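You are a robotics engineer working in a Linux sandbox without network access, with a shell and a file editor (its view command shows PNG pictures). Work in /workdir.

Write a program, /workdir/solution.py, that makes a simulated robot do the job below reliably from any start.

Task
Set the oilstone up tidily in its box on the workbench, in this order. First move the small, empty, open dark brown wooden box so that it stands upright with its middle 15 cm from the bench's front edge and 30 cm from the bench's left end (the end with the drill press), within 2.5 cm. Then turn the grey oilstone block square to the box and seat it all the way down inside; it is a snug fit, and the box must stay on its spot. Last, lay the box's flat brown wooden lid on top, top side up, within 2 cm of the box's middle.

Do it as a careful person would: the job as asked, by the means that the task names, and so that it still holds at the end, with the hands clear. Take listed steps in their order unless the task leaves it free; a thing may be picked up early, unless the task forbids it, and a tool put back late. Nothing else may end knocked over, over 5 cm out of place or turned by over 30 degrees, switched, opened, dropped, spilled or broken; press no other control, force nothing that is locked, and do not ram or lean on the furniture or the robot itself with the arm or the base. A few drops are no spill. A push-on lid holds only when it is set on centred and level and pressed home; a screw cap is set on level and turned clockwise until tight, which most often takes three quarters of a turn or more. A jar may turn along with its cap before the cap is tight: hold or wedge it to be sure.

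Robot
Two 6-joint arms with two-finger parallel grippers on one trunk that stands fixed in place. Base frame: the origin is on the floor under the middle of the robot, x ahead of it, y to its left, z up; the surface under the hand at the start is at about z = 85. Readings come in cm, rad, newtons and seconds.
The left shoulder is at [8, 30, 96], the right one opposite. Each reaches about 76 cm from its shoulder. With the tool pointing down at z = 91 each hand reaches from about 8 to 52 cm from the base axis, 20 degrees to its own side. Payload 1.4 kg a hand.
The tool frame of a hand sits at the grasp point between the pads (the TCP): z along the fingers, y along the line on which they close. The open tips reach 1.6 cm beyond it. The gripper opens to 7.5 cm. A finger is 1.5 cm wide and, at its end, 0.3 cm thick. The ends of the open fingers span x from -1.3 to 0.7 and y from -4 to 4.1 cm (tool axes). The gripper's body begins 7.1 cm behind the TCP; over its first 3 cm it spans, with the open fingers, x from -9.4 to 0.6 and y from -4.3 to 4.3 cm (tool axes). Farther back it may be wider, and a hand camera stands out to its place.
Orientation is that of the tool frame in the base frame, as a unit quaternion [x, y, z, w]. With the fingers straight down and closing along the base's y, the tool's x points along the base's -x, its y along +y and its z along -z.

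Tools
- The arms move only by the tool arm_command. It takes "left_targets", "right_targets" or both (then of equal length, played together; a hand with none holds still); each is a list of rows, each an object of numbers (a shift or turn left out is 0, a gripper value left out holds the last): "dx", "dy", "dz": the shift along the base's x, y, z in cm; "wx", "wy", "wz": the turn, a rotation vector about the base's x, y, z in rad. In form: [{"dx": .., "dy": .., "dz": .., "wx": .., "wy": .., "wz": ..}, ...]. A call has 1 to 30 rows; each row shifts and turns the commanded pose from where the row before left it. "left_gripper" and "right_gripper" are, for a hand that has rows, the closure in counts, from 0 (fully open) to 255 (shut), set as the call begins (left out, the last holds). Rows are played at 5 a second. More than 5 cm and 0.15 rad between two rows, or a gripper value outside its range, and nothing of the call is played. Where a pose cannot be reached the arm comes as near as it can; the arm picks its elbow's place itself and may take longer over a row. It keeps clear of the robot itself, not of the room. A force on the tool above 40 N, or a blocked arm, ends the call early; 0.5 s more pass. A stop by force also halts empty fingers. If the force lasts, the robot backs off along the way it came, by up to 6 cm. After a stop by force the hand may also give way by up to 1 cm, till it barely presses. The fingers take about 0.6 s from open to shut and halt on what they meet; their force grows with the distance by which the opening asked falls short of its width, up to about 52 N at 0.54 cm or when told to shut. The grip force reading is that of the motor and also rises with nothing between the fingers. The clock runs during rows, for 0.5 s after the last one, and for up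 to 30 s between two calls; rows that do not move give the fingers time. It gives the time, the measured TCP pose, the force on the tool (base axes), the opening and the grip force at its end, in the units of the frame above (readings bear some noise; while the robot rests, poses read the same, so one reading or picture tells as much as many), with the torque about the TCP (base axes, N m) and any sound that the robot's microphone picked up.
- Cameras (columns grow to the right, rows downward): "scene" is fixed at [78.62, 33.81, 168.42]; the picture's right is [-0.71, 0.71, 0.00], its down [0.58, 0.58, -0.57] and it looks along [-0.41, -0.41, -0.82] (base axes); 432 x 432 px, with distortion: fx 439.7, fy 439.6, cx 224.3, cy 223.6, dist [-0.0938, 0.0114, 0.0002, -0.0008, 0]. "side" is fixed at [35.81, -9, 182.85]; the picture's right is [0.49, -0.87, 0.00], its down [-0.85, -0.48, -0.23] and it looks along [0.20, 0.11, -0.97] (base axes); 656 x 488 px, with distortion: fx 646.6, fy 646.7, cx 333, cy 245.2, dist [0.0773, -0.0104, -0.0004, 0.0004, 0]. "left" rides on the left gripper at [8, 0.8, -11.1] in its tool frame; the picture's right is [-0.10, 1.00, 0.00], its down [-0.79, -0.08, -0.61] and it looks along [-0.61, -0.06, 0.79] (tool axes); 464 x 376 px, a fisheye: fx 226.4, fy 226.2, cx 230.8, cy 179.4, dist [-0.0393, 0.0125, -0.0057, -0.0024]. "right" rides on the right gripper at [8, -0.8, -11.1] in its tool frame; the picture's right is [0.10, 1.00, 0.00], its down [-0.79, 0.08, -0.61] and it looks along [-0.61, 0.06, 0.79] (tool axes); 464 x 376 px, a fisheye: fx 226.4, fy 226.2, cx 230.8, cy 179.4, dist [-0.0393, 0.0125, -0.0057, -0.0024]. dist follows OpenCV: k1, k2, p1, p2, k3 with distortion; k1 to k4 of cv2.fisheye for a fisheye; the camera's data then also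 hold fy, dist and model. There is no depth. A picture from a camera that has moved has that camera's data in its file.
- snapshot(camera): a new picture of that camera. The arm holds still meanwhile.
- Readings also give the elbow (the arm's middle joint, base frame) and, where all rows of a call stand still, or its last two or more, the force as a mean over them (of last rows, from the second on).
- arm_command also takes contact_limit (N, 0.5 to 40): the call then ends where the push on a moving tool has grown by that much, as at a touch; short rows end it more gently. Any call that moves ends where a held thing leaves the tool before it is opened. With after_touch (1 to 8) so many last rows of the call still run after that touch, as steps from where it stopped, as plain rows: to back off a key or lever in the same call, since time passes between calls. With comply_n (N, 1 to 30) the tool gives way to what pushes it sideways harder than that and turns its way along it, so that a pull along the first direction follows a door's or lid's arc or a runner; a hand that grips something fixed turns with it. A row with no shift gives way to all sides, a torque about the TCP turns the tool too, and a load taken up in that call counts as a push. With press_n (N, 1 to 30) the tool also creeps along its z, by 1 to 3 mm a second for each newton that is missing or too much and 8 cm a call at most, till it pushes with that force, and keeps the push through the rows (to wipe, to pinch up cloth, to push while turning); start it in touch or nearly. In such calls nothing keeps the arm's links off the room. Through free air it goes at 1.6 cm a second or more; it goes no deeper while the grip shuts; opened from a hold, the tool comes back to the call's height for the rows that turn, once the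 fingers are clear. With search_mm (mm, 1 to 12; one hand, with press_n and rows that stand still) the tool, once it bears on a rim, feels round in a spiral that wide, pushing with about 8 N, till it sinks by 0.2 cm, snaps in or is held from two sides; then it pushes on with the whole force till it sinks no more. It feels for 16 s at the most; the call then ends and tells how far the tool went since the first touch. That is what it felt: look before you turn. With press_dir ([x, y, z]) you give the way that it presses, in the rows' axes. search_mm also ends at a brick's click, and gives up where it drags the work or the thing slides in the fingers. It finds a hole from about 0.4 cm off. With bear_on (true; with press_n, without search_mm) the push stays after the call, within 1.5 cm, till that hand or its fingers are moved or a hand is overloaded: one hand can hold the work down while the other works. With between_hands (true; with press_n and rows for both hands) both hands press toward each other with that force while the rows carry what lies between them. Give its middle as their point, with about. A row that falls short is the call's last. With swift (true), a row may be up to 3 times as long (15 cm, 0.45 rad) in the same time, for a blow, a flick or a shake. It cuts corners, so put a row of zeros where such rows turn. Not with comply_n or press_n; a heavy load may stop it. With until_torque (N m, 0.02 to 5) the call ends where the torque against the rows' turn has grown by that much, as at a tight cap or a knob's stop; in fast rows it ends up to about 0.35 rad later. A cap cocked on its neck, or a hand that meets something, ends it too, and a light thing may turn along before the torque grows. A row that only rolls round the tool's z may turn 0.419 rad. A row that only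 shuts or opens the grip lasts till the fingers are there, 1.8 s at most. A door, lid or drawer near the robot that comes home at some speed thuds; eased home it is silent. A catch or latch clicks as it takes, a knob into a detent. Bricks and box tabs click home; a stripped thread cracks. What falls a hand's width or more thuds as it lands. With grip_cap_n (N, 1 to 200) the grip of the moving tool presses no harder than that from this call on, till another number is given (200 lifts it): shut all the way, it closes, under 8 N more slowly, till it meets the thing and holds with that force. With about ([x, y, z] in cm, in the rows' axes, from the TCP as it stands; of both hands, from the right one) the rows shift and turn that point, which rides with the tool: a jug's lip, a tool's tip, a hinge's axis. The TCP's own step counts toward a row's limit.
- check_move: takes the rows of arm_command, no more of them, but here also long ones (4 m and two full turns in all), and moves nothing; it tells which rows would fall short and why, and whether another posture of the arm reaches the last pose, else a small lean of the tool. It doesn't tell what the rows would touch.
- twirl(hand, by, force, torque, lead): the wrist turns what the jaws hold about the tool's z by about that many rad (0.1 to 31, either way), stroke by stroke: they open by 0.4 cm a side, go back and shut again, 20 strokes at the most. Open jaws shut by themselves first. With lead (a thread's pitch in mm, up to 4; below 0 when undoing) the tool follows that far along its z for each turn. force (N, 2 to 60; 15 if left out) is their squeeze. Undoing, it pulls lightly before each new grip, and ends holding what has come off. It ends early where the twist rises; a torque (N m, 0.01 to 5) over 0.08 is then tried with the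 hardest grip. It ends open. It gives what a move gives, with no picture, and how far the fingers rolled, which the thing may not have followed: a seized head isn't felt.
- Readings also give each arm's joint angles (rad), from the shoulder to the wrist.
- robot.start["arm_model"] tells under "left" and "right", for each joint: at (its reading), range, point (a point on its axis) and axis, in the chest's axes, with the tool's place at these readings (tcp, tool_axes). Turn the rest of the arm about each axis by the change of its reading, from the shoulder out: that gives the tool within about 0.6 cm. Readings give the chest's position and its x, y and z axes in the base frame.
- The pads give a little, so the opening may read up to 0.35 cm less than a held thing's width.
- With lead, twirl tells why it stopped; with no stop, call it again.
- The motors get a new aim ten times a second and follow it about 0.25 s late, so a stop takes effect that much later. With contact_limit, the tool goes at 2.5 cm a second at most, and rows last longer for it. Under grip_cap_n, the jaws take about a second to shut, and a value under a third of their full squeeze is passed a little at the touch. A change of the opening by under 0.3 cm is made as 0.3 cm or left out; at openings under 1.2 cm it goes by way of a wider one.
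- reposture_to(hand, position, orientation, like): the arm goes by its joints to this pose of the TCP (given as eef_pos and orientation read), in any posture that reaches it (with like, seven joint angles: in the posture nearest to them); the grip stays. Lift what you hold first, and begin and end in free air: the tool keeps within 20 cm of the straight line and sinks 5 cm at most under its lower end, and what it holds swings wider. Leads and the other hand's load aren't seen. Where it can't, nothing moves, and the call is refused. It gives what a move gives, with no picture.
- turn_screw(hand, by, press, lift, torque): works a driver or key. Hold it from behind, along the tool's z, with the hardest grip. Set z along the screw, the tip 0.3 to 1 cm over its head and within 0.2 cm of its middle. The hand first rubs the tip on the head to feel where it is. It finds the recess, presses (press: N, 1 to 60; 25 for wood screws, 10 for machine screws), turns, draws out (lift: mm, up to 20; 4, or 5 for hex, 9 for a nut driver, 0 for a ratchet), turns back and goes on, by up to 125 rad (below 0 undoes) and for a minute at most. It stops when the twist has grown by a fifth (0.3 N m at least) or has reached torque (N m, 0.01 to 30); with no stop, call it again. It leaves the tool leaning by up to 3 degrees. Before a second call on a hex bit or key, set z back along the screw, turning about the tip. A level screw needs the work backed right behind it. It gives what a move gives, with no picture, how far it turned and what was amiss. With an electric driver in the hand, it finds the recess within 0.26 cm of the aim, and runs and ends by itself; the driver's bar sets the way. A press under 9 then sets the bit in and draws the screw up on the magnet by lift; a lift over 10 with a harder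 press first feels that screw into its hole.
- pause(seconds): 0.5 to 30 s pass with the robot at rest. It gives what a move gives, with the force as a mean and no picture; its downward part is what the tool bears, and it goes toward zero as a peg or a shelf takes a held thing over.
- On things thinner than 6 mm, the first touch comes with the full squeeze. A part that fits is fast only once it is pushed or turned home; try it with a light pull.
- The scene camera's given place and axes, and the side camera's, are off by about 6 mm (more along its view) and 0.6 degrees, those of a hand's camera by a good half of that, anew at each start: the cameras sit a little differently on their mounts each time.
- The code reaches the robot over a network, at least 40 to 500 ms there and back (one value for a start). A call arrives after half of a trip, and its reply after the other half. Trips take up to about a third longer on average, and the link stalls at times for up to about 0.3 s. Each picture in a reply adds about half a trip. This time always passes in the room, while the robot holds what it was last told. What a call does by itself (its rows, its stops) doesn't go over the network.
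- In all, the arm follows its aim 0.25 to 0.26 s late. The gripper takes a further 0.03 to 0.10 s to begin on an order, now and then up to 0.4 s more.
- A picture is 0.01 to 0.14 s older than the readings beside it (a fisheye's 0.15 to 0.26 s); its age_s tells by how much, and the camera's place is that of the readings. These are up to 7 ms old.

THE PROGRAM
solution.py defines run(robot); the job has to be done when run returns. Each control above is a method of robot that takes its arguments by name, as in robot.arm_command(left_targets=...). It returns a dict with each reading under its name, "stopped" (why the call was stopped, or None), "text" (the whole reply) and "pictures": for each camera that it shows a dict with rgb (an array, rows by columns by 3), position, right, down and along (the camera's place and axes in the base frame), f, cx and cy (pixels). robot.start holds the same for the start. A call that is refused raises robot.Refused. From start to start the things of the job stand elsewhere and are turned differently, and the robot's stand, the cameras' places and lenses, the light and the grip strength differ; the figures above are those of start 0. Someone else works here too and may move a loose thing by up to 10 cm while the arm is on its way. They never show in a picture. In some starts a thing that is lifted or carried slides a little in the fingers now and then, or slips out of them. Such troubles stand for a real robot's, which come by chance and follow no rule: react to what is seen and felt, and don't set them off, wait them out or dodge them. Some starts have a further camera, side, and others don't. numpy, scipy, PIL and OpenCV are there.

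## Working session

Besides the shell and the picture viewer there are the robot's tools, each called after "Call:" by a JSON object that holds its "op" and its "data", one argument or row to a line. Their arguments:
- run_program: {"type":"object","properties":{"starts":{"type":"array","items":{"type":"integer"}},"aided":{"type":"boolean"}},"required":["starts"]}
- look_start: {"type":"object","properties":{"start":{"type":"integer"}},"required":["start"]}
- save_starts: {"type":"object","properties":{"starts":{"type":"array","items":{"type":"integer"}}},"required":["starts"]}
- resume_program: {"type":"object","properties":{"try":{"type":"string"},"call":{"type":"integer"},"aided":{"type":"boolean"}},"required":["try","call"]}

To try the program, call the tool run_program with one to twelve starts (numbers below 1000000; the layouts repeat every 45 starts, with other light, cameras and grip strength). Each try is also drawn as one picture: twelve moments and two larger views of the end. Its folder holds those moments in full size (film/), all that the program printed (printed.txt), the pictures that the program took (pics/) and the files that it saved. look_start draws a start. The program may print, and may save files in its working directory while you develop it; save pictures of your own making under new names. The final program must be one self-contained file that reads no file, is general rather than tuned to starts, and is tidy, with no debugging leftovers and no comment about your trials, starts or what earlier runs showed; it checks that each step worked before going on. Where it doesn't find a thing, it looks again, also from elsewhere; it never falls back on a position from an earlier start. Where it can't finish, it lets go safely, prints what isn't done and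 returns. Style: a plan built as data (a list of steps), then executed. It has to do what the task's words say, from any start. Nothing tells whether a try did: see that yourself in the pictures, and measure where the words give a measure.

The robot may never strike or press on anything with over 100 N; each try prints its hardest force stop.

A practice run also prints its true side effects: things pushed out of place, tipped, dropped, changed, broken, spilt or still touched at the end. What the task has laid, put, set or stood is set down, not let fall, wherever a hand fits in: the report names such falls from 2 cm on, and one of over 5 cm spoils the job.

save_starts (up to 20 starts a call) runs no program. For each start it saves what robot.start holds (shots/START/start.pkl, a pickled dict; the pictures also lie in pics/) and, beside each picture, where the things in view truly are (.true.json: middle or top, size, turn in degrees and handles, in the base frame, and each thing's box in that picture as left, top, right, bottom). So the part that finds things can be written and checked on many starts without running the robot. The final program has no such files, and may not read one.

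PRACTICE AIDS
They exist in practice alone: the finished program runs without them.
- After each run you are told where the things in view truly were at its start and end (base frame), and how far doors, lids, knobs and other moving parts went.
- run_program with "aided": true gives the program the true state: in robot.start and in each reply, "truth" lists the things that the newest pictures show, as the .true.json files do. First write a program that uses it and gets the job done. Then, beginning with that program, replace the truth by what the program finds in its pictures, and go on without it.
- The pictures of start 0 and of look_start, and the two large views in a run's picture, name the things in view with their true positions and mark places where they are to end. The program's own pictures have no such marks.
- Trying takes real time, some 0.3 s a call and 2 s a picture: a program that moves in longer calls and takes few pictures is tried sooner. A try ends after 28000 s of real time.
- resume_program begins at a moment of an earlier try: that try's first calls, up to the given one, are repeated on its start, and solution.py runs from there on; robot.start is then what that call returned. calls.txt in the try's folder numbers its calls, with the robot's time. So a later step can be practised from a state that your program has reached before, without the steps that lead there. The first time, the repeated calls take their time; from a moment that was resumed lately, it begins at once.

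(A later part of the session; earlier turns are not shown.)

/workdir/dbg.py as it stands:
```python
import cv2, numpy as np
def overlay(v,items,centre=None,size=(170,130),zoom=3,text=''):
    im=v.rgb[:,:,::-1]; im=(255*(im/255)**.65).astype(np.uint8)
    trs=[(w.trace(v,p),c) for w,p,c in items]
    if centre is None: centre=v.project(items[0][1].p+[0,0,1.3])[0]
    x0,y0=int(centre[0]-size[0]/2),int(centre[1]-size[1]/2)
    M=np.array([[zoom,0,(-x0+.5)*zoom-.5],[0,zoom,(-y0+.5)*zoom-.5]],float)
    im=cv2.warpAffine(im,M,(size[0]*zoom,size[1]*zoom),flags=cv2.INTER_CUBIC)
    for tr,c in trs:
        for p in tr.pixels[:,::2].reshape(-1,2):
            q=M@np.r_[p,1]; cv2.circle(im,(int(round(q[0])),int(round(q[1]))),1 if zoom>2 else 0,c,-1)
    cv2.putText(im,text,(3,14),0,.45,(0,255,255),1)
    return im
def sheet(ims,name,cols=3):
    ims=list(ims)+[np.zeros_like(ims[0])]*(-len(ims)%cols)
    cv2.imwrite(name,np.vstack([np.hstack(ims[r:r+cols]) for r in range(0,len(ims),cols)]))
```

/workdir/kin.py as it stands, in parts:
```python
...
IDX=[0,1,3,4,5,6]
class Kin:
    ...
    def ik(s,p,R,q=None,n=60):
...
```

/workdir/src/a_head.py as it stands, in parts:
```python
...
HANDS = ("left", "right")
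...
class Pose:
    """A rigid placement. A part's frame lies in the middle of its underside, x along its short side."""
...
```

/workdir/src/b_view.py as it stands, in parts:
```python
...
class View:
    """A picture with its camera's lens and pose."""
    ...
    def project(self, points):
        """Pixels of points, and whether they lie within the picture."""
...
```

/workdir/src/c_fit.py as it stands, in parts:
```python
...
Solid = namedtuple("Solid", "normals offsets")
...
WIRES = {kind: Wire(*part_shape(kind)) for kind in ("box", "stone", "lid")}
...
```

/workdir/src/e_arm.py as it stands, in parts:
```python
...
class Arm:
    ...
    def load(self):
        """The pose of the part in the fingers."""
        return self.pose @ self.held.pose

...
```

```bash
cd /workdir && wc -l src/*; cat runs/005_start6/notes.txt | cut -c1-190
```

```text
   87 src/a_head.py
   73 src/b_view.py
  212 src/c_fit.py
   99 src/d_map.py
  191 src/e_arm.py
   71 src/f_plan.py
  129 src/g_job.py
  862 total
[2]   cmd l [-2.03  0.02  7.77] [0. 0. 0.]  -> [37.94, 29.7, 96.41] F [-0.9, 0.0, -2.2] op 7.5  t 2.0
[3]   cmd l [-16.94   3.3    3.59] [ 0.3 -0.2  0.7]  -> [21.45, 33.0, 100.72] F [2.9, -1.3, 1.9] op 7.5  t 4.2
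[4]   cmd r [-2.27  0.    8.56] [0. 0. 0.]  -> [37.44, -30.25, 96.39] F [0.6, 0.3, -2.0] op 7.5  t 6.1
[5]   cmd r [-16.44  -2.75   3.61] [ 0.3 -0.6  0. ]  -> [21.4, -33.07, 100.69] F [2.1, 1.1, 1.3] op 7.5  t 8.4
[6]   snap scene box:[57.0, -0.7, 86.3],-60,t0 stone:[49.4, 15.8, 86.3],-55,t0 lid:[49.2, -21.4, 85.5],-48,t0
[7]   snap side box:[57.0, -0.7, 86.3],-60,t0 stone:[49.4, 15.8, 86.3],-55,t0 lid:[49.2, -21.4, 85.5],-48,t0
[7] SURVEY spot [55.34  2.97] box: [57.11 -0.63 85.  ] y120.0 l0.0 stone: [49.68 15.89 85.  ] y124.1 l0.0 lid: [ 49.11 -21.31  85.  ] y131.7 l0.0
[7] PICK box right cost 3.1 tilt 40 twist 0 slack 5.4 -> twist 4 slack 5.0 [55.34  2.97 85.  ] y120.0 l0.0
[8]   cmd r [29.14 28.65 -0.76] [ 10.7 -38.2  29. ]  -> [50.03, -4.62, 99.96] F [-3.1, -2.3, -0.9] op 7.5  t 13.9
[9]   cmd r [ 3.11  1.7  -4.03] [-0.2 -0.5  0.3]  -> [53.15, -2.86, 96.12] F [-4.5, -4.2, -1.5] op 7.5  t 15.9
[10]   snap right box:[57.0, -0.7, 86.3],-60,t0 stone:[49.4, 15.8, 86.3],-55,t0 lid:[49.2, -21.4, 85.5],-48,t0
[10] SIGHT right box sc 0.64 n 53 d [0.24 0.79 0.55] rot [ 3.1 -2.1 -4.1] off [ 0.17 -0.22 -0.26] slant [-3.   2.2  0. ]
[11]   cmd r [ 1.41  1.35 -3.94] [ 2.8 -2.  -4.2]  -> [54.85, -1.41, 92.64] F [0.0, -0.1, 1.7] op 7.5  t 18.2
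[12]   cmd r [-0.23 -0.12 -0.45] [ 0.   0.4 -0.5]  -> [54.63, -1.45, 91.92] F [2.1, 0.7, 1.2] op 7.5  t 19.3
[13]   snap right box:[57.0, -0.7, 86.3],-60,t0 stone:[49.4, 15.8, 86.3],-55,t0 lid:[49.2, -21.4, 85.5],-48,t0
[13] SIGHT right box sc 0.59 n 51 d [0.13 0.25 0.07] rot [0.4 0.4 0.3] off [-0.01 -0.43 -0.34] slant [-3.4  1.8 -0. ]
[14]   cmd r [ 1.    0.59 -1.65] [0.3 0.5 0.3]  -> [55.24, -1.04, 90.04] F [-5.4, -2.7, -0.9] op 7.5  t 21.1
[15]   cmd r [0.46 0.14 0.23] [ 0.6 -0.6  0.2]  -> [55.78, -0.83, 90.25] F [-4.4, -2.7, -0.5] op 7.5  t 22.1
[16]   snap right box:[57.0, -0.7, 86.3],-60,t0 stone:[49.4, 15.8, 86.3],-55,t0 lid:[49.2, -21.4, 85.5],-48,t0
[16] SIGHT right box sc 0.54 n 49 d [ 0.04 -0.11  0.04] rot [-0.3  0.6 -0.3] off [-0.1  -0.34 -0.4 ] slant [-3.1  1.2 -0. ]
[17]   cmd r [ 0.87  0.3  -1.94] [-0.4  0.9 -0.3]  -> [56.57, -0.35, 88.44] F [-5.4, -3.1, 0.3] op 7.5  t 24.1
[18]   cmd r [ 0.11 -0.19 -0.11] [-0.2  0.1 -0.4]  -> [56.62, -0.48, 88.31] F [-5.5, -2.1, 0.1] op 7.5  t 25.2
[19]   cmd r [0. 0. 0.] [0. 0. 0.] 255 -> [56.73, -0.48, 88.33] F [-2.9, -2.2, 0.5] op 5.9  t 26.9
[20]   cmd r [-0.9  -0.44  3.  ] [-0. -0. -0.]  -> [55.97, -0.9, 89.98] F [3.6, 1.8, -2.1] op 5.9  t 28.5
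[21]   cmd r [-0.14 -0.02  1.35] [ 0.5 -0.7  0.1]  -> [55.69, -1.04, 91.06] F [-0.6, -0.6, -2.6] op 5.9  t 29.8
[22]   snap right box:[56.0, -1.2, 89.0],-60,t1 stone:[49.4, 15.8, 86.3],-55,t0 lid:[49.2, -21.4, 85.5],-48,t0
[22] LOAD box sc 0.52 n 38 d [ 0.04  0.07 -0.13] rot [-1.4  1.2 -1. ] at [55.98 -1.13 87.81] y117.5 l2.0
[23]   cmd r [-2.08  3.42  0.18] [ 0.1 -2.1  2.4]  -> [53.7, 2.19, 91.47] F [4.9, 2.1, -1.3] op 5.9  t 31.6
[24]   snap right box:[54.2, 1.8, 89.4],-58,t1 stone:[49.4, 15.8, 86.3],-55,t0 lid:[49.2, -21.4, 85.5],-48,t0
[24] LOAD box sc 0.54 n 39 d [-0.02  0.06 -0.02] rot [-1.1 -0.5 -0.7] at [54.06  2.17 88.25] y121.1 l0.7
[25]   cmd r [ 0.84  0.61 -1.94] [-0.6  0.2 -1.1]  -> [54.47, 2.71, 90.66] F [-4.8, -4.6, -1.5] op 5.9  t 33.4
[26]   cmd r [ 0.12  0.06 -1.14] [-0.4  0.7 -0.3]  -> [54.62, 2.83, 89.68] F [-7.8, -6.1, -1.2] op 5.9  t 34.7
[27]   cmd r [ 0.13  0.07 -0.5 ] [0. 0. 0.]  -> [54.7, 2.85, 89.16] F [-2.5, -2.2, 1.4] op 5.9  t 36.0
[28]   cmd r [ 0.13  0.07 -0.5 ] [0. 0. 0.]  -> [54.85, 2.95, 88.81] F [-3.2, -1.4, 0.8] op 5.9  t 37.2
[29]   cmd r [ 0.13  0.07 -0.5 ] [0. 0. 0.]  -> [54.99, 3.05, 88.44] F [-4.3, -3.8, 1.4] op 5.9  t 38.5
[30]   cmd r [ 0.13  0.07 -0.5 ] [0. 0. 0.]  -> [55.2, 3.16, 88.41] F [-4.0, -2.9, 2.4] op 5.9  t 39.8
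[31]   cmd r [ 0.13  0.07 -0.5 ] [0. 0. 0.]  -> [55.48, 3.37, 88.42] F [-6.6, -5.1, 3.9] op 5.9  t 41.0
[32]   cmd r [-0.26 -0.13  0.98] [0. 0. 0.]  -> [55.48, 3.38, 88.52] F [-1.4, -1.0, 1.1] op 5.9  t 42.3
[33]   cmd r [0. 0. 0.] [0. 0. 0.] 0 -> [55.47, 3.37, 88.52] F [-0.5, -0.7, 0.5] op 7.5  t 44.0
[34]   cmd r [-1.79 -0.9   6.  ] [ 0. -0.  0.]  -> [53.41, 2.12, 92.78] F [0.1, -0.6, -2.0] op 7.5  t 46.2
[35]   cmd r [-0.97 -0.49  4.62] [0. 0. 0.]  -> [52.6, 1.65, 97.44] F [1.8, 1.4, -1.5] op 7.5  t 47.8
[36]   cmd r [-31.6  -34.65   2.56] [-11.2  41.7 -25.2]  -> [20.95, -32.77, 101.12] F [1.9, 1.0, -0.2] op 7.5  t 52.1
[37]   snap scene box:[56.0, 3.0, 86.3],-59,t0 stone:[49.4, 15.8, 86.3],-55,t0 lid:[49.2, -21.4, 85.5],-48,t0
[38]   snap side box:[56.0, 3.0, 86.3],-59,t0 stone:[49.4, 15.8, 86.3],-55,t0 lid:[49.2, -21.4, 85.5],-48,t0
[38] SURVEY spot [55.34  2.97] box: [56.19  3.03 85.  ] y120.8 l0.0 stone: [49.68 15.88 85.  ] y124.1 l0.0 lid: [ 49.12 -21.3   85.  ] y131.7 l0.0
[38] PICK stone right cost 2.6 tilt 50 twist 12 slack 4.9 -> twist 3 slack 3.3 [56.41  2.98 88.48] y120.8 l12.7
[39]   cmd r [22.36 44.35 -1.21] [ 14.6 -47.   31.8]  -> [43.04, 11.12, 99.9] F [-2.4, -4.3, -0.4] op 7.5  t 58.0
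[40]   cmd r [ 2.75  2.14 -3.99] [ 0.1 -1.   0.5]  -> [45.46, 13.4, 95.88] F [-4.6, -5.0, -1.0] op 7.5  t 60.1
[41]   snap right box:[56.0, 3.0, 86.3],-59,t0 stone:[49.4, 15.8, 86.3],-55,t0 lid:[49.2, -21.4, 85.5],-48,t0
[41] SIGHT right stone sc 0.86 n 24 d [-0.06  0.93  0.86] rot [ 4.1  0.1 -3.1] off [ 0.06 -0.21 -0.64] slant [-4.1  0.   0. ]
[42]   cmd r [ 1.75  1.32 -3.32] [ 4.3  0.2 -3.2]  -> [47.4, 14.96, 93.26] F [-3.0, -2.7, 0.7] op 7.5  t 62.2
[43]   cmd r [-0.09 -0.25 -0.71] [-0.1  0.9 -0.7]  -> [47.36, 14.96, 92.79] F [-2.3, -2.5, 1.4] op 7.5  t 63.2
[44]   snap right box:[56.0, 3.0, 86.3],-59,t0 stone:[49.4, 15.8, 86.3],-55,t0 lid:[49.2, -21.4, 85.5],-48,t0
[44] SIGHT right stone sc 0.84 n 24 d [-0.1   0.17  0.08] rot [ 0.  -0.   0.2] off [ 0.17 -0.37 -0.71] slant [-4.1  0.   0. ]
[45]   cmd r [ 0.65  0.44 -2.18] [-0.5  0.3  0.2]  -> [47.92, 15.2, 90.03] F [-4.3, -5.0, -0.7] op 7.5  t 65.0
[46]   cmd r [0.14 0.18 0.6 ] [ 0.6 -0.5  0.4]  -> [48.07, 15.25, 90.29] F [-0.7, -0.7, -0.2] op 7.5  t 66.1
[47]   cmd r [-0.01  0.13  0.34] [ 0.2 -0.3  0.2]  -> [48.11, 15.34, 90.45] F [-2.4, -3.3, -0.2] op 7.5  t 67.2
[48]   snap right box:[56.0, 3.0, 86.3],-59,t0 stone:[49.4, 15.8, 86.3],-55,t0 lid:[49.2, -21.4, 85.5],-48,t0
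[48] SIGHT right stone sc 0.74 n 24 d [-0.05  0.1   0.05] rot [0.2 0.5 0.3] off [ 0.18 -0.46 -0.77] slant [-4.3 -0.4 -0. ]
[49]   cmd r [ 0.72  0.64 -1.73] [0.  0.2 0.6]  -> [48.83, 16.09, 89.27] F [-2.3, -1.4, 0.3] op 7.5  t 69.2
[50]   cmd r [ 0.08 -0.11 -0.58] [ 0.1  0.4 -0.2]  -> [49.12, 16.19, 89.3] F [-0.7, 0.1, 1.0] op 7.5  t 70.2
[51]   cmd r [-0.21 -0.21 -0.61] [-0.7  0.7 -0.3]  -> [49.0, 16.07, 88.57] F [-2.6, -3.6, -0.3] op 7.5  t 71.5
[52]   cmd r [-0.09 -0.09  0.12] [-0.3  0.  -0.1]  -> [48.77, 15.79, 88.22] F [-4.2, -6.2, 0.0] op 7.5  t 72.6
[53]   cmd r [0.14 0.19 0.47] [ 0.6 -0.6  0.1]  -> [48.91, 15.88, 88.42] F [0.3, 1.0, 0.4] op 7.5  t 73.6
[54]   cmd r [0. 0. 0.] [0. 0. 0.] 255 -> [48.89, 15.92, 88.44] F [0.1, 1.3, 0.8] op 4.75  t 75.3
[55]   cmd r [-0.85 -0.52  3.  ] [ 0. -0.  0.]  -> [47.82, 15.01, 88.98] F [3.9, 4.0, -3.2] op 4.75  t 77.0
[56]   cmd r [0.22 0.39 2.46] [ 2.1 -2.  -0. ]  -> [47.87, 15.1, 91.08] F [6.5, 7.6, -1.8] op 4.75  t 78.4
[57]   snap right box:[56.0, 3.0, 86.3],-59,t0 stone:[48.6, 14.7, 88.8],-56,t1 lid:[49.2, -21.4, 85.5],-48,t0
[57] LOAD stone sc 0.68 n 16 d [-0.18 -0.03 -0.31] rot [ 0.6  0.3 -0. ] at [48.57 14.87 87.68] y120.9 l1.4
[58]   cmd r [ 3.87 -5.48  0.9 ] [ 1.1 -0.9 -0.2]  -> [51.66, 9.83, 92.24] F [5.6, 5.6, -1.2] op 4.75  t 80.6
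[59]   snap right box:[56.0, 3.0, 86.3],-59,t0 stone:[52.1, 9.7, 90.1],-56,t1 lid:[49.2, -21.4, 85.5],-48,t0
[59] LOAD stone sc 0.68 n 16 d [ 0.01 -0.02 -0.01] rot [0.2 0.  0.1] at [52.38  9.63 88.89] y120.2 l0.1
[59] SIGHT right box sc 0.53 n 54 d [ 0.05 -0.32  0.08] rot [-0.  -1.1 -2.5] off [ 0.25 -0.14 -0.76] slant [-4.3  0.6  0. ]
[60]   cmd r [0. 0. 1.] [0. 0. 0.]  -> [51.5, 9.7, 92.64] F [-1.2, -0.4, -3.6] op 4.75  t 82.1
[61]   cmd r [0.21 0.12 0.59] [ 0.3 -0.1 -0. ]  -> [51.78, 9.95, 93.62] F [0.5, 0.3, -2.6] op 4.75  t 83.1
[62]   cmd r [  2.75 -10.05   0.62] [-12.9   2.8  -1.9]  -> [54.52, 0.21, 94.4] F [-0.3, 0.1, -4.8] op 4.75  t 86.2
[63]   snap right box:[56.0, 3.0, 86.3],-59,t0 stone:[54.8, 0.0, 92.4],-57,t11 lid:[49.2, -21.4, 85.5],-48,t0
[63] LOAD stone sc 0.65 n 16 d [ 0.01 -0.01 -0.03] rot [ 0.2 -0.1  0. ] at [55.11 -0.2  91.06] y118.6 l11.9
[63] SIGHT right box sc 0.74 n 42 d [ 0.54 -0.1  -0.22] rot [-0.  -1.  -0.9] off [-0.14 -0.05 -0.51] slant [-4.2  1.6  0.1]
[64]   cmd r [ 0.76  0.98 -1.43] [-1.  -1.3 -1.2]  -> [55.31, 0.69, 94.85] F [-4.4, -3.7, -2.0] op 4.75  t 87.9
[65]   cmd r [ 0.01  0.5  -1.88] [-0.4  1.4 -0.3]  -> [55.34, 1.29, 92.76] F [-5.4, -3.3, -2.5] op 4.75  t 89.1
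[66]   cmd r [-0.02 -0.1   0.21] [ 0.5 -0.2  0.2]  -> [55.45, 1.38, 92.67] F [3.8, 2.0, 1.0] op 4.75  t 90.2
[67]   cmd r [-0.13 -0.19  0.3 ] [-0.1 -0.2 -0.2]  -> [55.32, 1.32, 92.5] F [6.9, 5.0, -0.6] op 4.75  t 91.3
[68]   cmd r [-0.   -0.13  0.47] [ 0.1 -0.1  0.1]  -> [55.29, 1.22, 92.44] F [2.3, 1.9, -2.4] op 4.75  t 92.3
[69]   snap right box:[56.0, 3.0, 86.3],-59,t0 stone:[55.7, 0.8, 90.4],-58,t11 lid:[49.2, -21.4, 85.5],-48,t0
[69] LOAD stone sc 0.61 n 17 d [ 0.01 -0.    0.  ] rot [ 0.2 -0.   0.1] at [55.5   0.83 89.34] y117.1 l13.0
[69] SIGHT right box sc 0.64 n 30 d [-0.07  0.24  0.02] rot [-0.8 -0.3 -0.7] off [-0.04 -0.39 -0.56] slant [-3.5  1.9  0.1]
[70]   cmd r [ 0.15  1.27 -0.32] [-0.6 -0.6 -0.4]  -> [55.53, 2.24, 93.68] F [-5.0, -5.3, -1.3] op 4.75  t 94.0
[71]   cmd r [-0.03  0.24 -1.56] [-0.6  1.4 -0.3]  -> [55.43, 2.33, 91.92] F [-6.3, -5.1, -3.1] op 4.75  t 95.2
[72]   cmd r [0.07 0.15 0.2 ] [ 0.1 -0.3  0.1]  -> [55.53, 2.46, 91.94] F [-3.7, -4.0, -1.8] op 4.75  t 96.3
[73]   cmd r [-0.03  0.02  0.18] [ 0.1 -0.3  0.1]  -> [55.53, 2.56, 92.1] F [0.0, -0.7, -1.8] op 4.75  t 97.4
[74]   snap right box:[56.0, 3.0, 86.3],-59,t0 stone:[56.1, 2.0, 90.1],-59,t12 lid:[49.2, -21.4, 85.5],-48,t0
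[74] LOAD stone sc 0.65 n 12 d [0.31 0.05 0.08] rot [-0.6  6.9 -0.4] at [55.68  1.77 88.68] y117.0 l18.4
[74] SIGHT right box sc 0.62 n 33 d [-0.2   0.24 -0.07] rot [0.4 0.4 1.1] off [ 0.11 -0.58 -0.49] slant [-3.9  1.5  0.1]
[75]   cmd r [-0.14  0.7  -0.74] [ 3.6 -5.8  1.2]  -> [55.62, 3.27, 90.76] F [5.6, 2.7, -0.5] op 4.75  t 100.0
[76]   cmd r [-0.19 -0.01  0.6 ] [ 0.6 -0.3  0.3]  -> [55.5, 3.28, 90.78] F [3.6, 2.9, -2.5] op 4.75  t 101.3
[77]   cmd r [-0.07 -0.02  0.58] [ 0.3 -0.2  0. ]  -> [55.29, 3.23, 91.24] F [3.2, 1.9, -2.0] op 4.75  t 102.5
[78]   cmd r [0.14 0.03 0.12] [ 0.  -0.3 -0.2]  -> [55.32, 3.29, 91.34] F [5.0, 4.0, -2.7] op 4.75  t 103.6
[79]   snap right box:[56.0, 2.9, 86.3],-58,t0 stone:[56.0, 2.8, 89.3],-58,t9 lid:[49.2, -21.4, 85.5],-48,t0
[79] LOAD stone sc 0.62 n 12 d [0.18 0.03 0.03] rot [-0.3  4.3  0.6] at [55.85  2.4  87.87] y117.7 l15.5
[80]   cmd r [ 0.32  1.19 -0.12] [ 1.2 -4.1  0.4]  -> [55.6, 4.45, 91.51] F [4.5, 3.1, -0.5] op 4.75  t 106.0
[81]   snap right box:[56.0, 3.3, 86.3],-60,t0 stone:[56.4, 4.0, 89.5],-59,t10 lid:[49.2, -21.4, 85.5],-48,t0
[81] LOAD stone sc 0.67 n 22 d [ 0.67  0.01 -0.91] rot [ 1.   6.4 -0.2] at [55.34  3.13 88.1 ] y116.5 l18.1
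[82]   cmd r [ 0.64 -0.01 -1.25] [10.2 -7.5  1.3]  -> [56.17, 4.89, 90.7] F [5.9, 4.7, -2.1] op 4.75  t 110.2
[83]   snap right box:[56.6, 4.5, 86.3],-60,t0 stone:[57.1, 4.9, 88.7],-59,t16 lid:[49.2, -21.4, 85.5],-48,t0
[83] LOAD stone sc 0.47 n 12 d [-0.59  0.01  1.01] rot [-0.6 -4.3  0.7] at [57.4   4.69 87.25] y118.3 l3.3
[84]   cmd r [-0.92 -1.23 -0.83] [ 2.3  2.4 -0.2]  -> [55.41, 4.04, 90.31] F [4.0, 3.6, -2.1] op 4.75  t 112.6
[85]   snap right box:[56.4, 4.2, 86.4],-60,t0 stone:[56.3, 4.2, 88.3],-59,t16 lid:[49.2, -21.4, 85.5],-48,t0
[85] LOAD stone sc 0.66 n 19 d [ 1.45  0.38 -0.36] rot [ 1.2 -2.5  1.4] at [55.54  3.87 85.68] y116.5 l3.6
[86]   cmd r [0. 0. 0.] [0. 0. 0.] 0 -> [55.41, 4.03, 90.31] F [4.1, 2.8, -2.3] op 7.45  t 114.7
[87]   cmd r [-1.75 -0.97  6.  ] [ 0. -0. -0.]  -> [54.04, 3.06, 96.88] F [2.9, 3.4, -0.6] op 7.45  t 117.0
[88]   snap right box:[56.5, 4.3, 86.3],-59,t0 stone:[56.4, 4.3, 86.8],-59,t0 lid:[49.2, -21.4, 85.5],-48,t0
[89]   cmd r [-33.12 -36.02   3.12] [-19.6  66.7 -23.8]  -> [21.12, -33.1, 100.46] F [0.6, 1.2, 0.3] op 7.45  t 121.7
```

View /workdir/runs/005_start6/film.png

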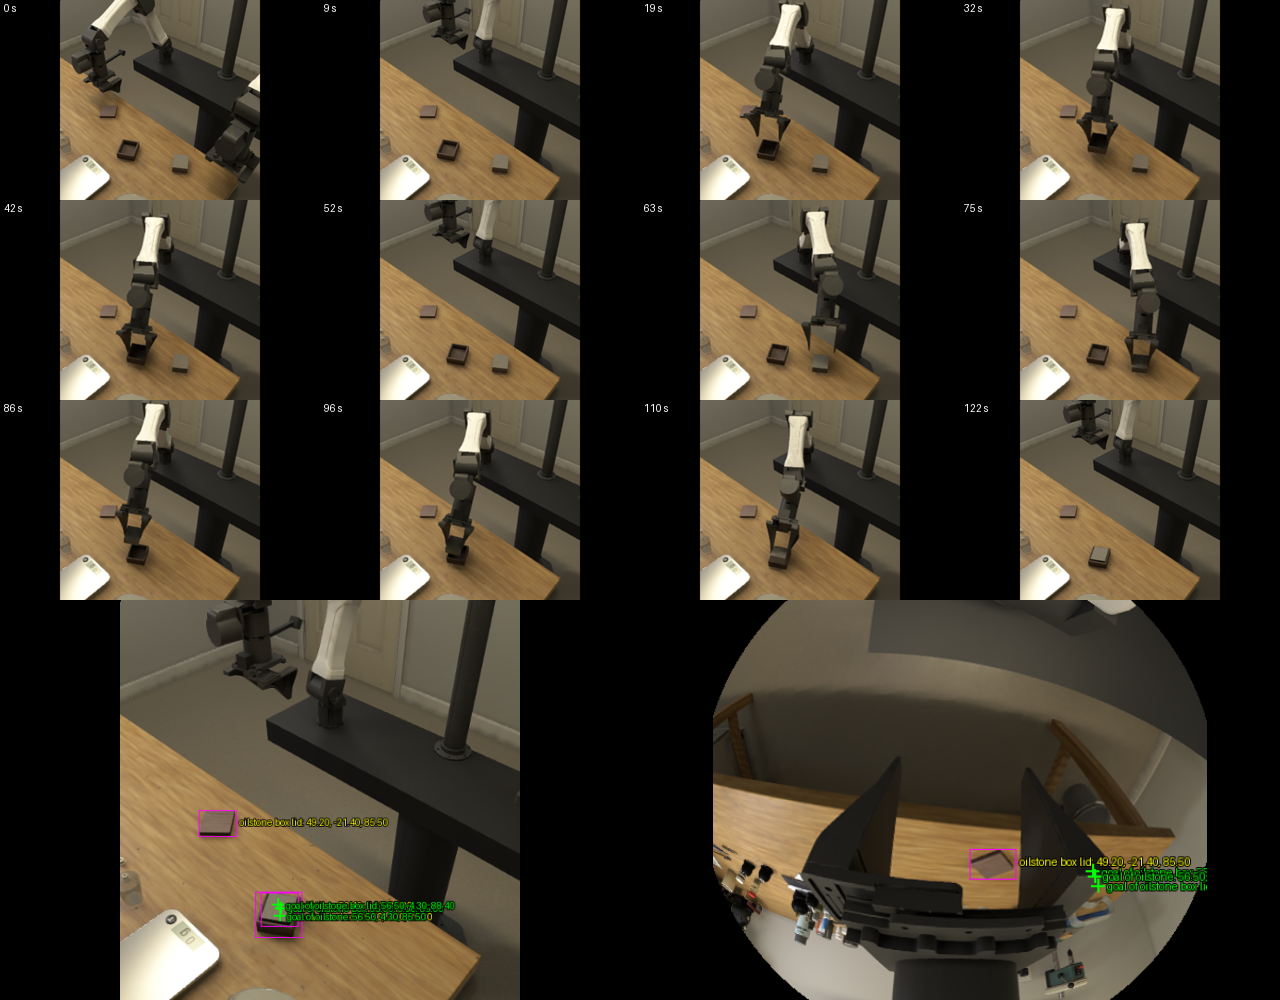

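```bash
cd /workdir && cat > t9.py <<'EOF'
import sys,pickle,numpy as np
from kin import *
np.set_printoptions(precision=0,suppress=True,linewidth=200,formatter={'float':lambda x:f'{x:5.0f}'})
L=pickle.load(open(sys.argv[1]+'/log.pkl','rb'))['log']; s=L[0][2]; h=sys.argv[2]
k=Kin(s['arm_model'][h],np.array(s['chest position']))
p=np.array(s[h+'_eef_pos']); R=Rot.from_quat(s[h+'_orientation']).as_matrix(); qa=k.ik(p,R)[0]; q=np.array(s[h+'_joint angles'])[IDX]
for i,(n,kw,r) in enumerate(L):
    if n!='arm_command' or h+'_targets' not in kw: continue
    for row in kw[h+'_targets']:
        p=p+[row.get(c,0) for c in('dx','dy','dz')]; R=Rot.from_rotvec([row.get(c,0) for c in('wx','wy','wz')]).as_matrix()@R
    qa2=k.ik(p,R,qa,n=300)[0]; q2=np.array(r[h+'_joint angles'])[IDX]
    print(f'{i:3d} dcmd',(qa2-qa)*1e3,'dq',(q2-q)*1e3,'lag',(qa2-q2)*1e3)
    qa,q=qa2,q2
EOF
python3 t9.py runs/005_start6 right
```

```text
  3 dcmd [   -0  -135  -153   288    -0    -0] dq [    0  -126  -141   279     2     0] lag [   -1   -10   -11     7    -1    -1]
  4 dcmd [ -150  -624   492   123    -8  -150] dq [ -147  -623   470   129    -2  -147] lag [   -3   -12    11     1    -8    -3]
  7 dcmd [  676   759  -681  -762    -6   153] dq [  670   738  -664  -750    -9   155] lag [    3     9    -6   -12    -5    -6]
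  8 dcmd [   -0   150   -68   -88     2    -8] dq [    2   150   -77   -82     0    -7] lag [    0     9     3   -17    -3    -7]
 10 dcmd [   13    54    97  -205    39    82] dq [   10    56    79  -196    32    72] lag [    4     7    21   -26     4     2]
 11 dcmd [    0    -2    19   -10     2     9] dq [    4     0    28   -22     7     7] lag [    0     4    12   -14    -0     4]
 13 dcmd [   -4    67   -49   -13   -13     0] dq [   -2    60   -31   -11    -7     5] lag [   -2    11    -7   -16    -7    -0]
 14 dcmd [   -4     8   -15    -6    -8    -3] dq [   -3    10   -20    -7    -6    -5] lag [   -3     9    -1   -15    -9     2]
 16 dcmd [   -3    70   -54    -1     0     3] dq [   -2    63   -42   -14    -6     3] lag [   -4    16   -13    -2    -3     1]
 17 dcmd [   -2     4    -4     3     6     2] dq [   -2     3    -1     0     3     0] lag [   -4    17   -15     1    -0     3]
 18 dcmd [    0     0     0     0     0     0] dq [    0     7   -14    12     2     2] lag [   -4    10    -1   -11    -2     1]
 19 dcmd [    1   -70     2    68     1     1] dq [    0   -42    -2    58     0     0] lag [   -3   -18     2    -0    -1     2]
 20 dcmd [    0   -27    -1    13    -2    -0] dq [    0   -24     0    21    -4     0] lag [   -3   -21     1    -8     1     2]
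 22 dcmd [   80   -24    52   -59    39    15] dq [   75   -26    47   -49    37    16] lag [    2   -19     6   -18     3     1]
 24 dcmd [    6    68   -44   -14    23    13] dq [    4    42   -37   -14    16     8] lag [    4     7    -1   -18    10     5]
 25 dcmd [    1    27    -8    -4     4     5] dq [    0    21    -1   -12     3     6] lag [    4    13    -9   -10    11     4]
 26 dcmd [   -0    11     1   -12    -0    -0] dq [    0    10     0    -9     0     0] lag [    4    14    -8   -13    11     4]
 27 dcmd [   -0    11     0   -11    -0    -0] dq [    0    11     0   -14     0     0] lag [    4    15    -8   -11    11     4]
 28 dcmd [   -0    12    -0   -11    -0    -0] dq [    0     8     0   -10     0     0] lag [    3    18    -8   -12    10     3]
 29 dcmd [   -0    12    -1   -11    -0    -0] dq [    0     4    -2   -11     0     0] lag [    3    26    -7   -12    10     3]
 30 dcmd [   -0    12    -1   -11    -0    -0] dq [    0     7    -4   -12     0     0] lag [    2    31    -5   -11    10     3]
 31 dcmd [    1   -23     2    21     1     1] dq [    0    -2    -1     0     0     0] lag [    3    10    -2    11    10     3]
 32 dcmd [    0     0     0     0     0     0] dq [    0     0     0     0     4     5] lag [    3    10    -2    11     6    -2]
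 33 dcmd [    6  -133   -11   144     4     4] dq [    3  -110    -4   152     1     0] lag [    6   -13    -8     3     9     3]
 34 dcmd [    3   -53   -96   149     2     2] dq [    2   -51   -99   150     0     0] lag [    7   -15    -5     2    12     5]
 35 dcmd [ -760  -944   851   835   -90  -263] dq [ -752  -961   843   838   -80  -262] lag [   -1     2     3    -1     2     4]
 38 dcmd [ 1034   846  -696  -974   227   341] dq [ 1029   834  -681  -964   223   351] lag [    4    13   -12   -10     6    -6]
 39 dcmd [  -14   148   -69   -96    -8   -25] dq [   -7   145   -64   -94    -1   -24] lag [   -3    16   -17   -12    -2    -7]
 41 dcmd [  -12    84    16  -140     2    68] dq [  -12    78     8  -143    -2    52] lag [   -3    22    -9    -9     2     9]
 42 dcmd [   -2     4    13    -2     0    16] dq [    0     6     5    -5     0    16] lag [   -6    19    -1    -6     2     9]
 44 dcmd [   -4    61   -25   -27    -5    -6] dq [   -5    64   -12   -32     0    -2] lag [   -5    16   -14    -1    -2     5]
 45 dcmd [   -1    -6    -5    -4    -6    -5] dq [   -2    -1    -7     0    -5     2] lag [   -4    11   -12    -5    -3    -2]
 46 dcmd [    1    -4    -1    -2    -1    -3] dq [    0     0    -3     0     0    -2] lag [   -3     7   -10    -7    -4    -3]
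 48 dcmd [   -5    62   -42   -19   -15    -8] dq [   -5    54   -44   -15   -16   -11] lag [   -3    14    -8   -11    -2     0]
 49 dcmd [   -3     8     6    -9    -4     6] dq [   -4     3     0   -18    -7     2] lag [   -2    19    -2    -3     1     4]
 50 dcmd [    1     6     2    11     4     5] dq [    0     9     4     4     4     5] lag [   -1    16    -4     4     2     4]
 51 dcmd [    1    -4     0     8     4    -0] dq [    2     0     3    14     3     0] lag [   -2    12    -7    -2     2     3]
 52 dcmd [    0    -4    -2    -8    -1    -2] dq [   -2     0    -2    -7    -2     0] lag [    0     8    -7    -4     3     1]
 53 dcmd [    0     0     0     0     0     0] dq [    2     0     0    -2     0     2] lag [   -2     8    -7    -2     3    -1]
 54 dcmd [    6   -73    11    63     4     4] dq [    2   -37    13    75     0     2] lag [    2   -29    -9   -14     8     1]
 55 dcmd [    3   -34    -5   -12     4    -0] dq [    2   -38     1     3     4    -2] lag [    2   -25   -14   -29     8     3]
 57 dcmd [ -130   -79   119   -76  -105   -71] dq [ -124   -77   107   -64   -93   -70] lag [   -3   -27    -2   -40    -4     2]
 59 dcmd [    0    -7   -28    35     0    -0] dq [   -2    -9    -2    16    -1     0] lag [   -1   -25   -29   -21    -3     2]
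 60 dcmd [   -2     3   -25    17    -3     1] dq [   -2    -3   -26    10    -6     2] lag [   -1   -19   -28   -14     0     2]
 61 dcmd [ -147   -46   -48   252     3  -188] dq [ -146   -39   -58   257    -3  -178] lag [   -2   -26   -18   -20     7    -8]
 63 dcmd [   20    53   -24   -37    48     7] dq [   12    11   -15   -34    43    -2] lag [    6    16   -27   -23    12     1]
 64 dcmd [    7    43   -14    -2     3    15] dq [   10    56   -28     7    11    16] lag [    3     3   -13   -32     4     0]
 65 dcmd [   -3   -11    14   -10    -9    -2] dq [   -3     0     8   -13   -12    -2] lag [    2    -8    -8   -28     7     1]
 66 dcmd [   -0   -12     9     1     4    -1] dq [    2    -2     6    -2     5     2] lag [    0   -18    -4   -25     6    -2]
 67 dcmd [   -3    -8    -3     7    -4    -3] dq [   -2     0     0     5     0    -2] lag [   -0   -26    -7   -23     3    -3]
 69 dcmd [   24    42   -56    13    33    10] dq [   21     5   -39     3    30     4] lag [    3    10   -24   -13     6     3]
 70 dcmd [    4    36   -17     7     3    11] dq [    2    35   -10     9     0    12] lag [    4    12   -30   -14     8     2]
 71 dcmd [    2     2    -8     1     1    -2] dq [    0     9   -16     5     0     0] lag [    6     5   -22   -18     9     0]
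 72 dcmd [    1    -6     6    -5     1    -3] dq [    3     0    -3     2     5    -2] lag [    4    -1   -14   -25     5    -0]
 74 dcmd [   11   -74   233  -280    -1   -14] dq [   11   -58   218  -274     3   -14] lag [    5   -18     1   -31     1    -1]
 75 dcmd [   -0   -18    12    -3    -8     1] dq [    0    -5    12   -10    -3     0] lag [    4   -31     1   -24    -4     0]
 76 dcmd [   -0   -11    -1     7    -2     2] dq [    0   -12     3     8    -5     0] lag [    4   -30    -2   -26    -0     2]
 77 dcmd [    0     3    -7    -0     5     1] dq [    0    -4     2    -3     0     0] lag [    4   -23   -11   -23     4     3]
 79 dcmd [   21     4    52  -129    27   -15] dq [   20    -1    47  -115    28    -7] lag [    5   -18    -6   -36     3    -5]
 81 dcmd [  -28   -19   254  -441   -73    34] dq [  -19   -28   253  -445   -67    28] lag [   -4   -10    -5   -33    -3     0]
 83 dcmd [  -21   -35    82   -31   -36    48] dq [  -19   -30    75   -47   -40    47] lag [   -6   -14     2   -17     1     1]
 85 dcmd [    0     0     0     0     0     0] dq [    0    -2     0     0     0     2] lag [   -6   -12     2   -17     1    -1]
 86 dcmd [    5  -170    10   161     5     2] dq [    0  -173    11   139     2     0] lag [   -1    -9     0     4     3     1]
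 88 dcmd [ -776  -761   250  1711   -93  -238] dq [ -777  -771   249  1711   -94  -241] lag [   -0     0     1     4     4     4]
```

```bash
cd /workdir && cat > ev.py <<'EOF'
# ev.py run_folder call call ... : overlay of logged fits
import sys,pickle,glob
from dbg import *
exec(''.join(open(f).read() for f in sorted(glob.glob('src/[a-f]_*.py'))))
D=pickle.load(open(sys.argv[1]+'/log.pkl','rb')); L=D['log']
calls=[int(a) for a in sys.argv[2:] if a.isdigit()] or [i for i,l in enumerate(L) if l[0]=='snapshot' and l[1]['camera'] in HANDS]
raw='raw' in sys.argv; ims=[]
for c in calls:
    pic=L[c][2]['pictures'][L[c][1]['camera']]; v=View(pic); evs=[e for e in D['ev'] if e[0]==c]; items=[]; cen=(230,230)
    if evs: v.pose=Pose(*evs[0][2])
    im=None
    for e in evs:
        items.append((WIRES[e[1]],Pose(*e[3]),{'stone':(0,255,0),'lid':(255,255,0)}.get(e[1],(0,200,255))))
    if evs:
        v.covers=[(Pose(*p),Solid(*s)) for p,s in evs[0][5]]; cen=np.mean([v.project(p.p+[0,0,1.3])[0] for _,p,_ in items],0)
    else: cen=(230,170)
    ims.append(overlay(v,[] if raw else items,centre=cen,size=(210,170),zoom=2 if len(calls)>6 else 3,text=f'{c} '+' '.join(f'{e[1]} {e[4]:.2f}' for e in evs)))
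sheet(ims,'v/a.png',cols=3 if len(calls)>4 else 2)
EOF
OMP_NUM_THREADS=1 python3 ev.py runs/005_start6 16 57 59 63 69 74 79 81 85
```

```text
Traceback (most recent call last):
  File "/workdir/ev.py", line 9, in <module>
    pic=L[c][2]['pictures'][L[c][1]['camera']]; v=View(pic); evs=[e for e in D['ev'] if e[0]==c]; items=[]; cen=(230,230)
                            ~~~~~~~^^^^^^^^^^
KeyError: 'camera'
```

View /workdir/v/a.png

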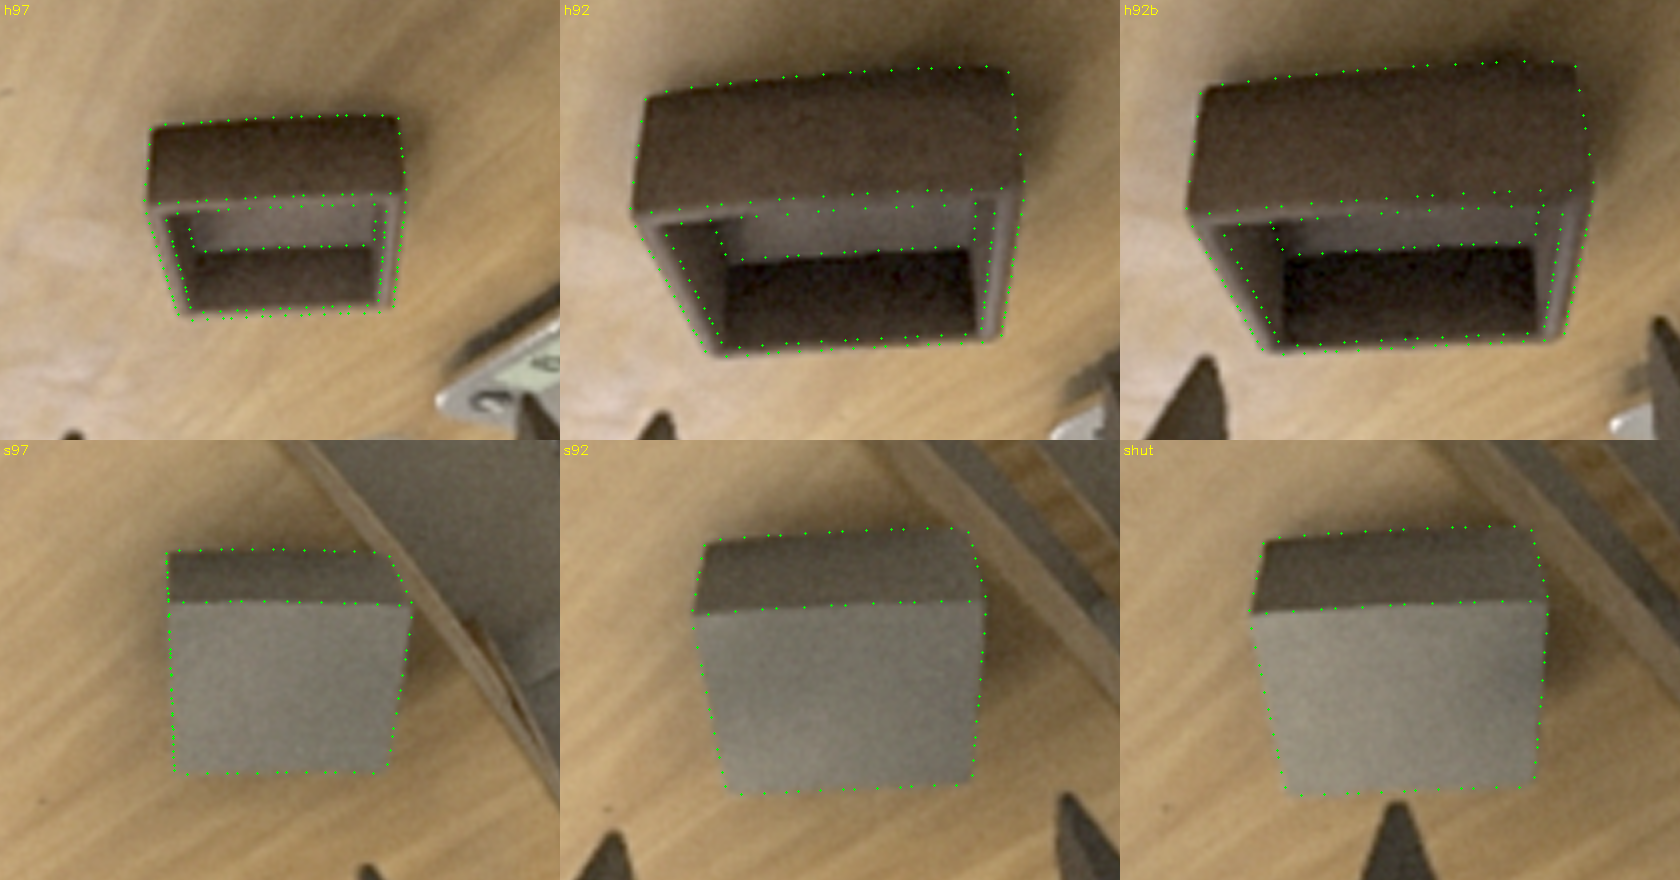

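```bash
cd /workdir && sed -i 's/NOTE.append(f.\[{len(LOG)}\] /NOTE.append(f'"'"'[{len(LOG) - 1}] /' dev/z_dev.py && grep -n "NOTE.append" dev/z_dev.py && OMP_NUM_THREADS=1 python3 ev.py runs/005_start6 15 56 58 62 68 73 78 80 84
```

```text
10:    NOTE.append(f'[{len(LOG) - 1}] ' + ' '.join(str(x) for x in a))
```

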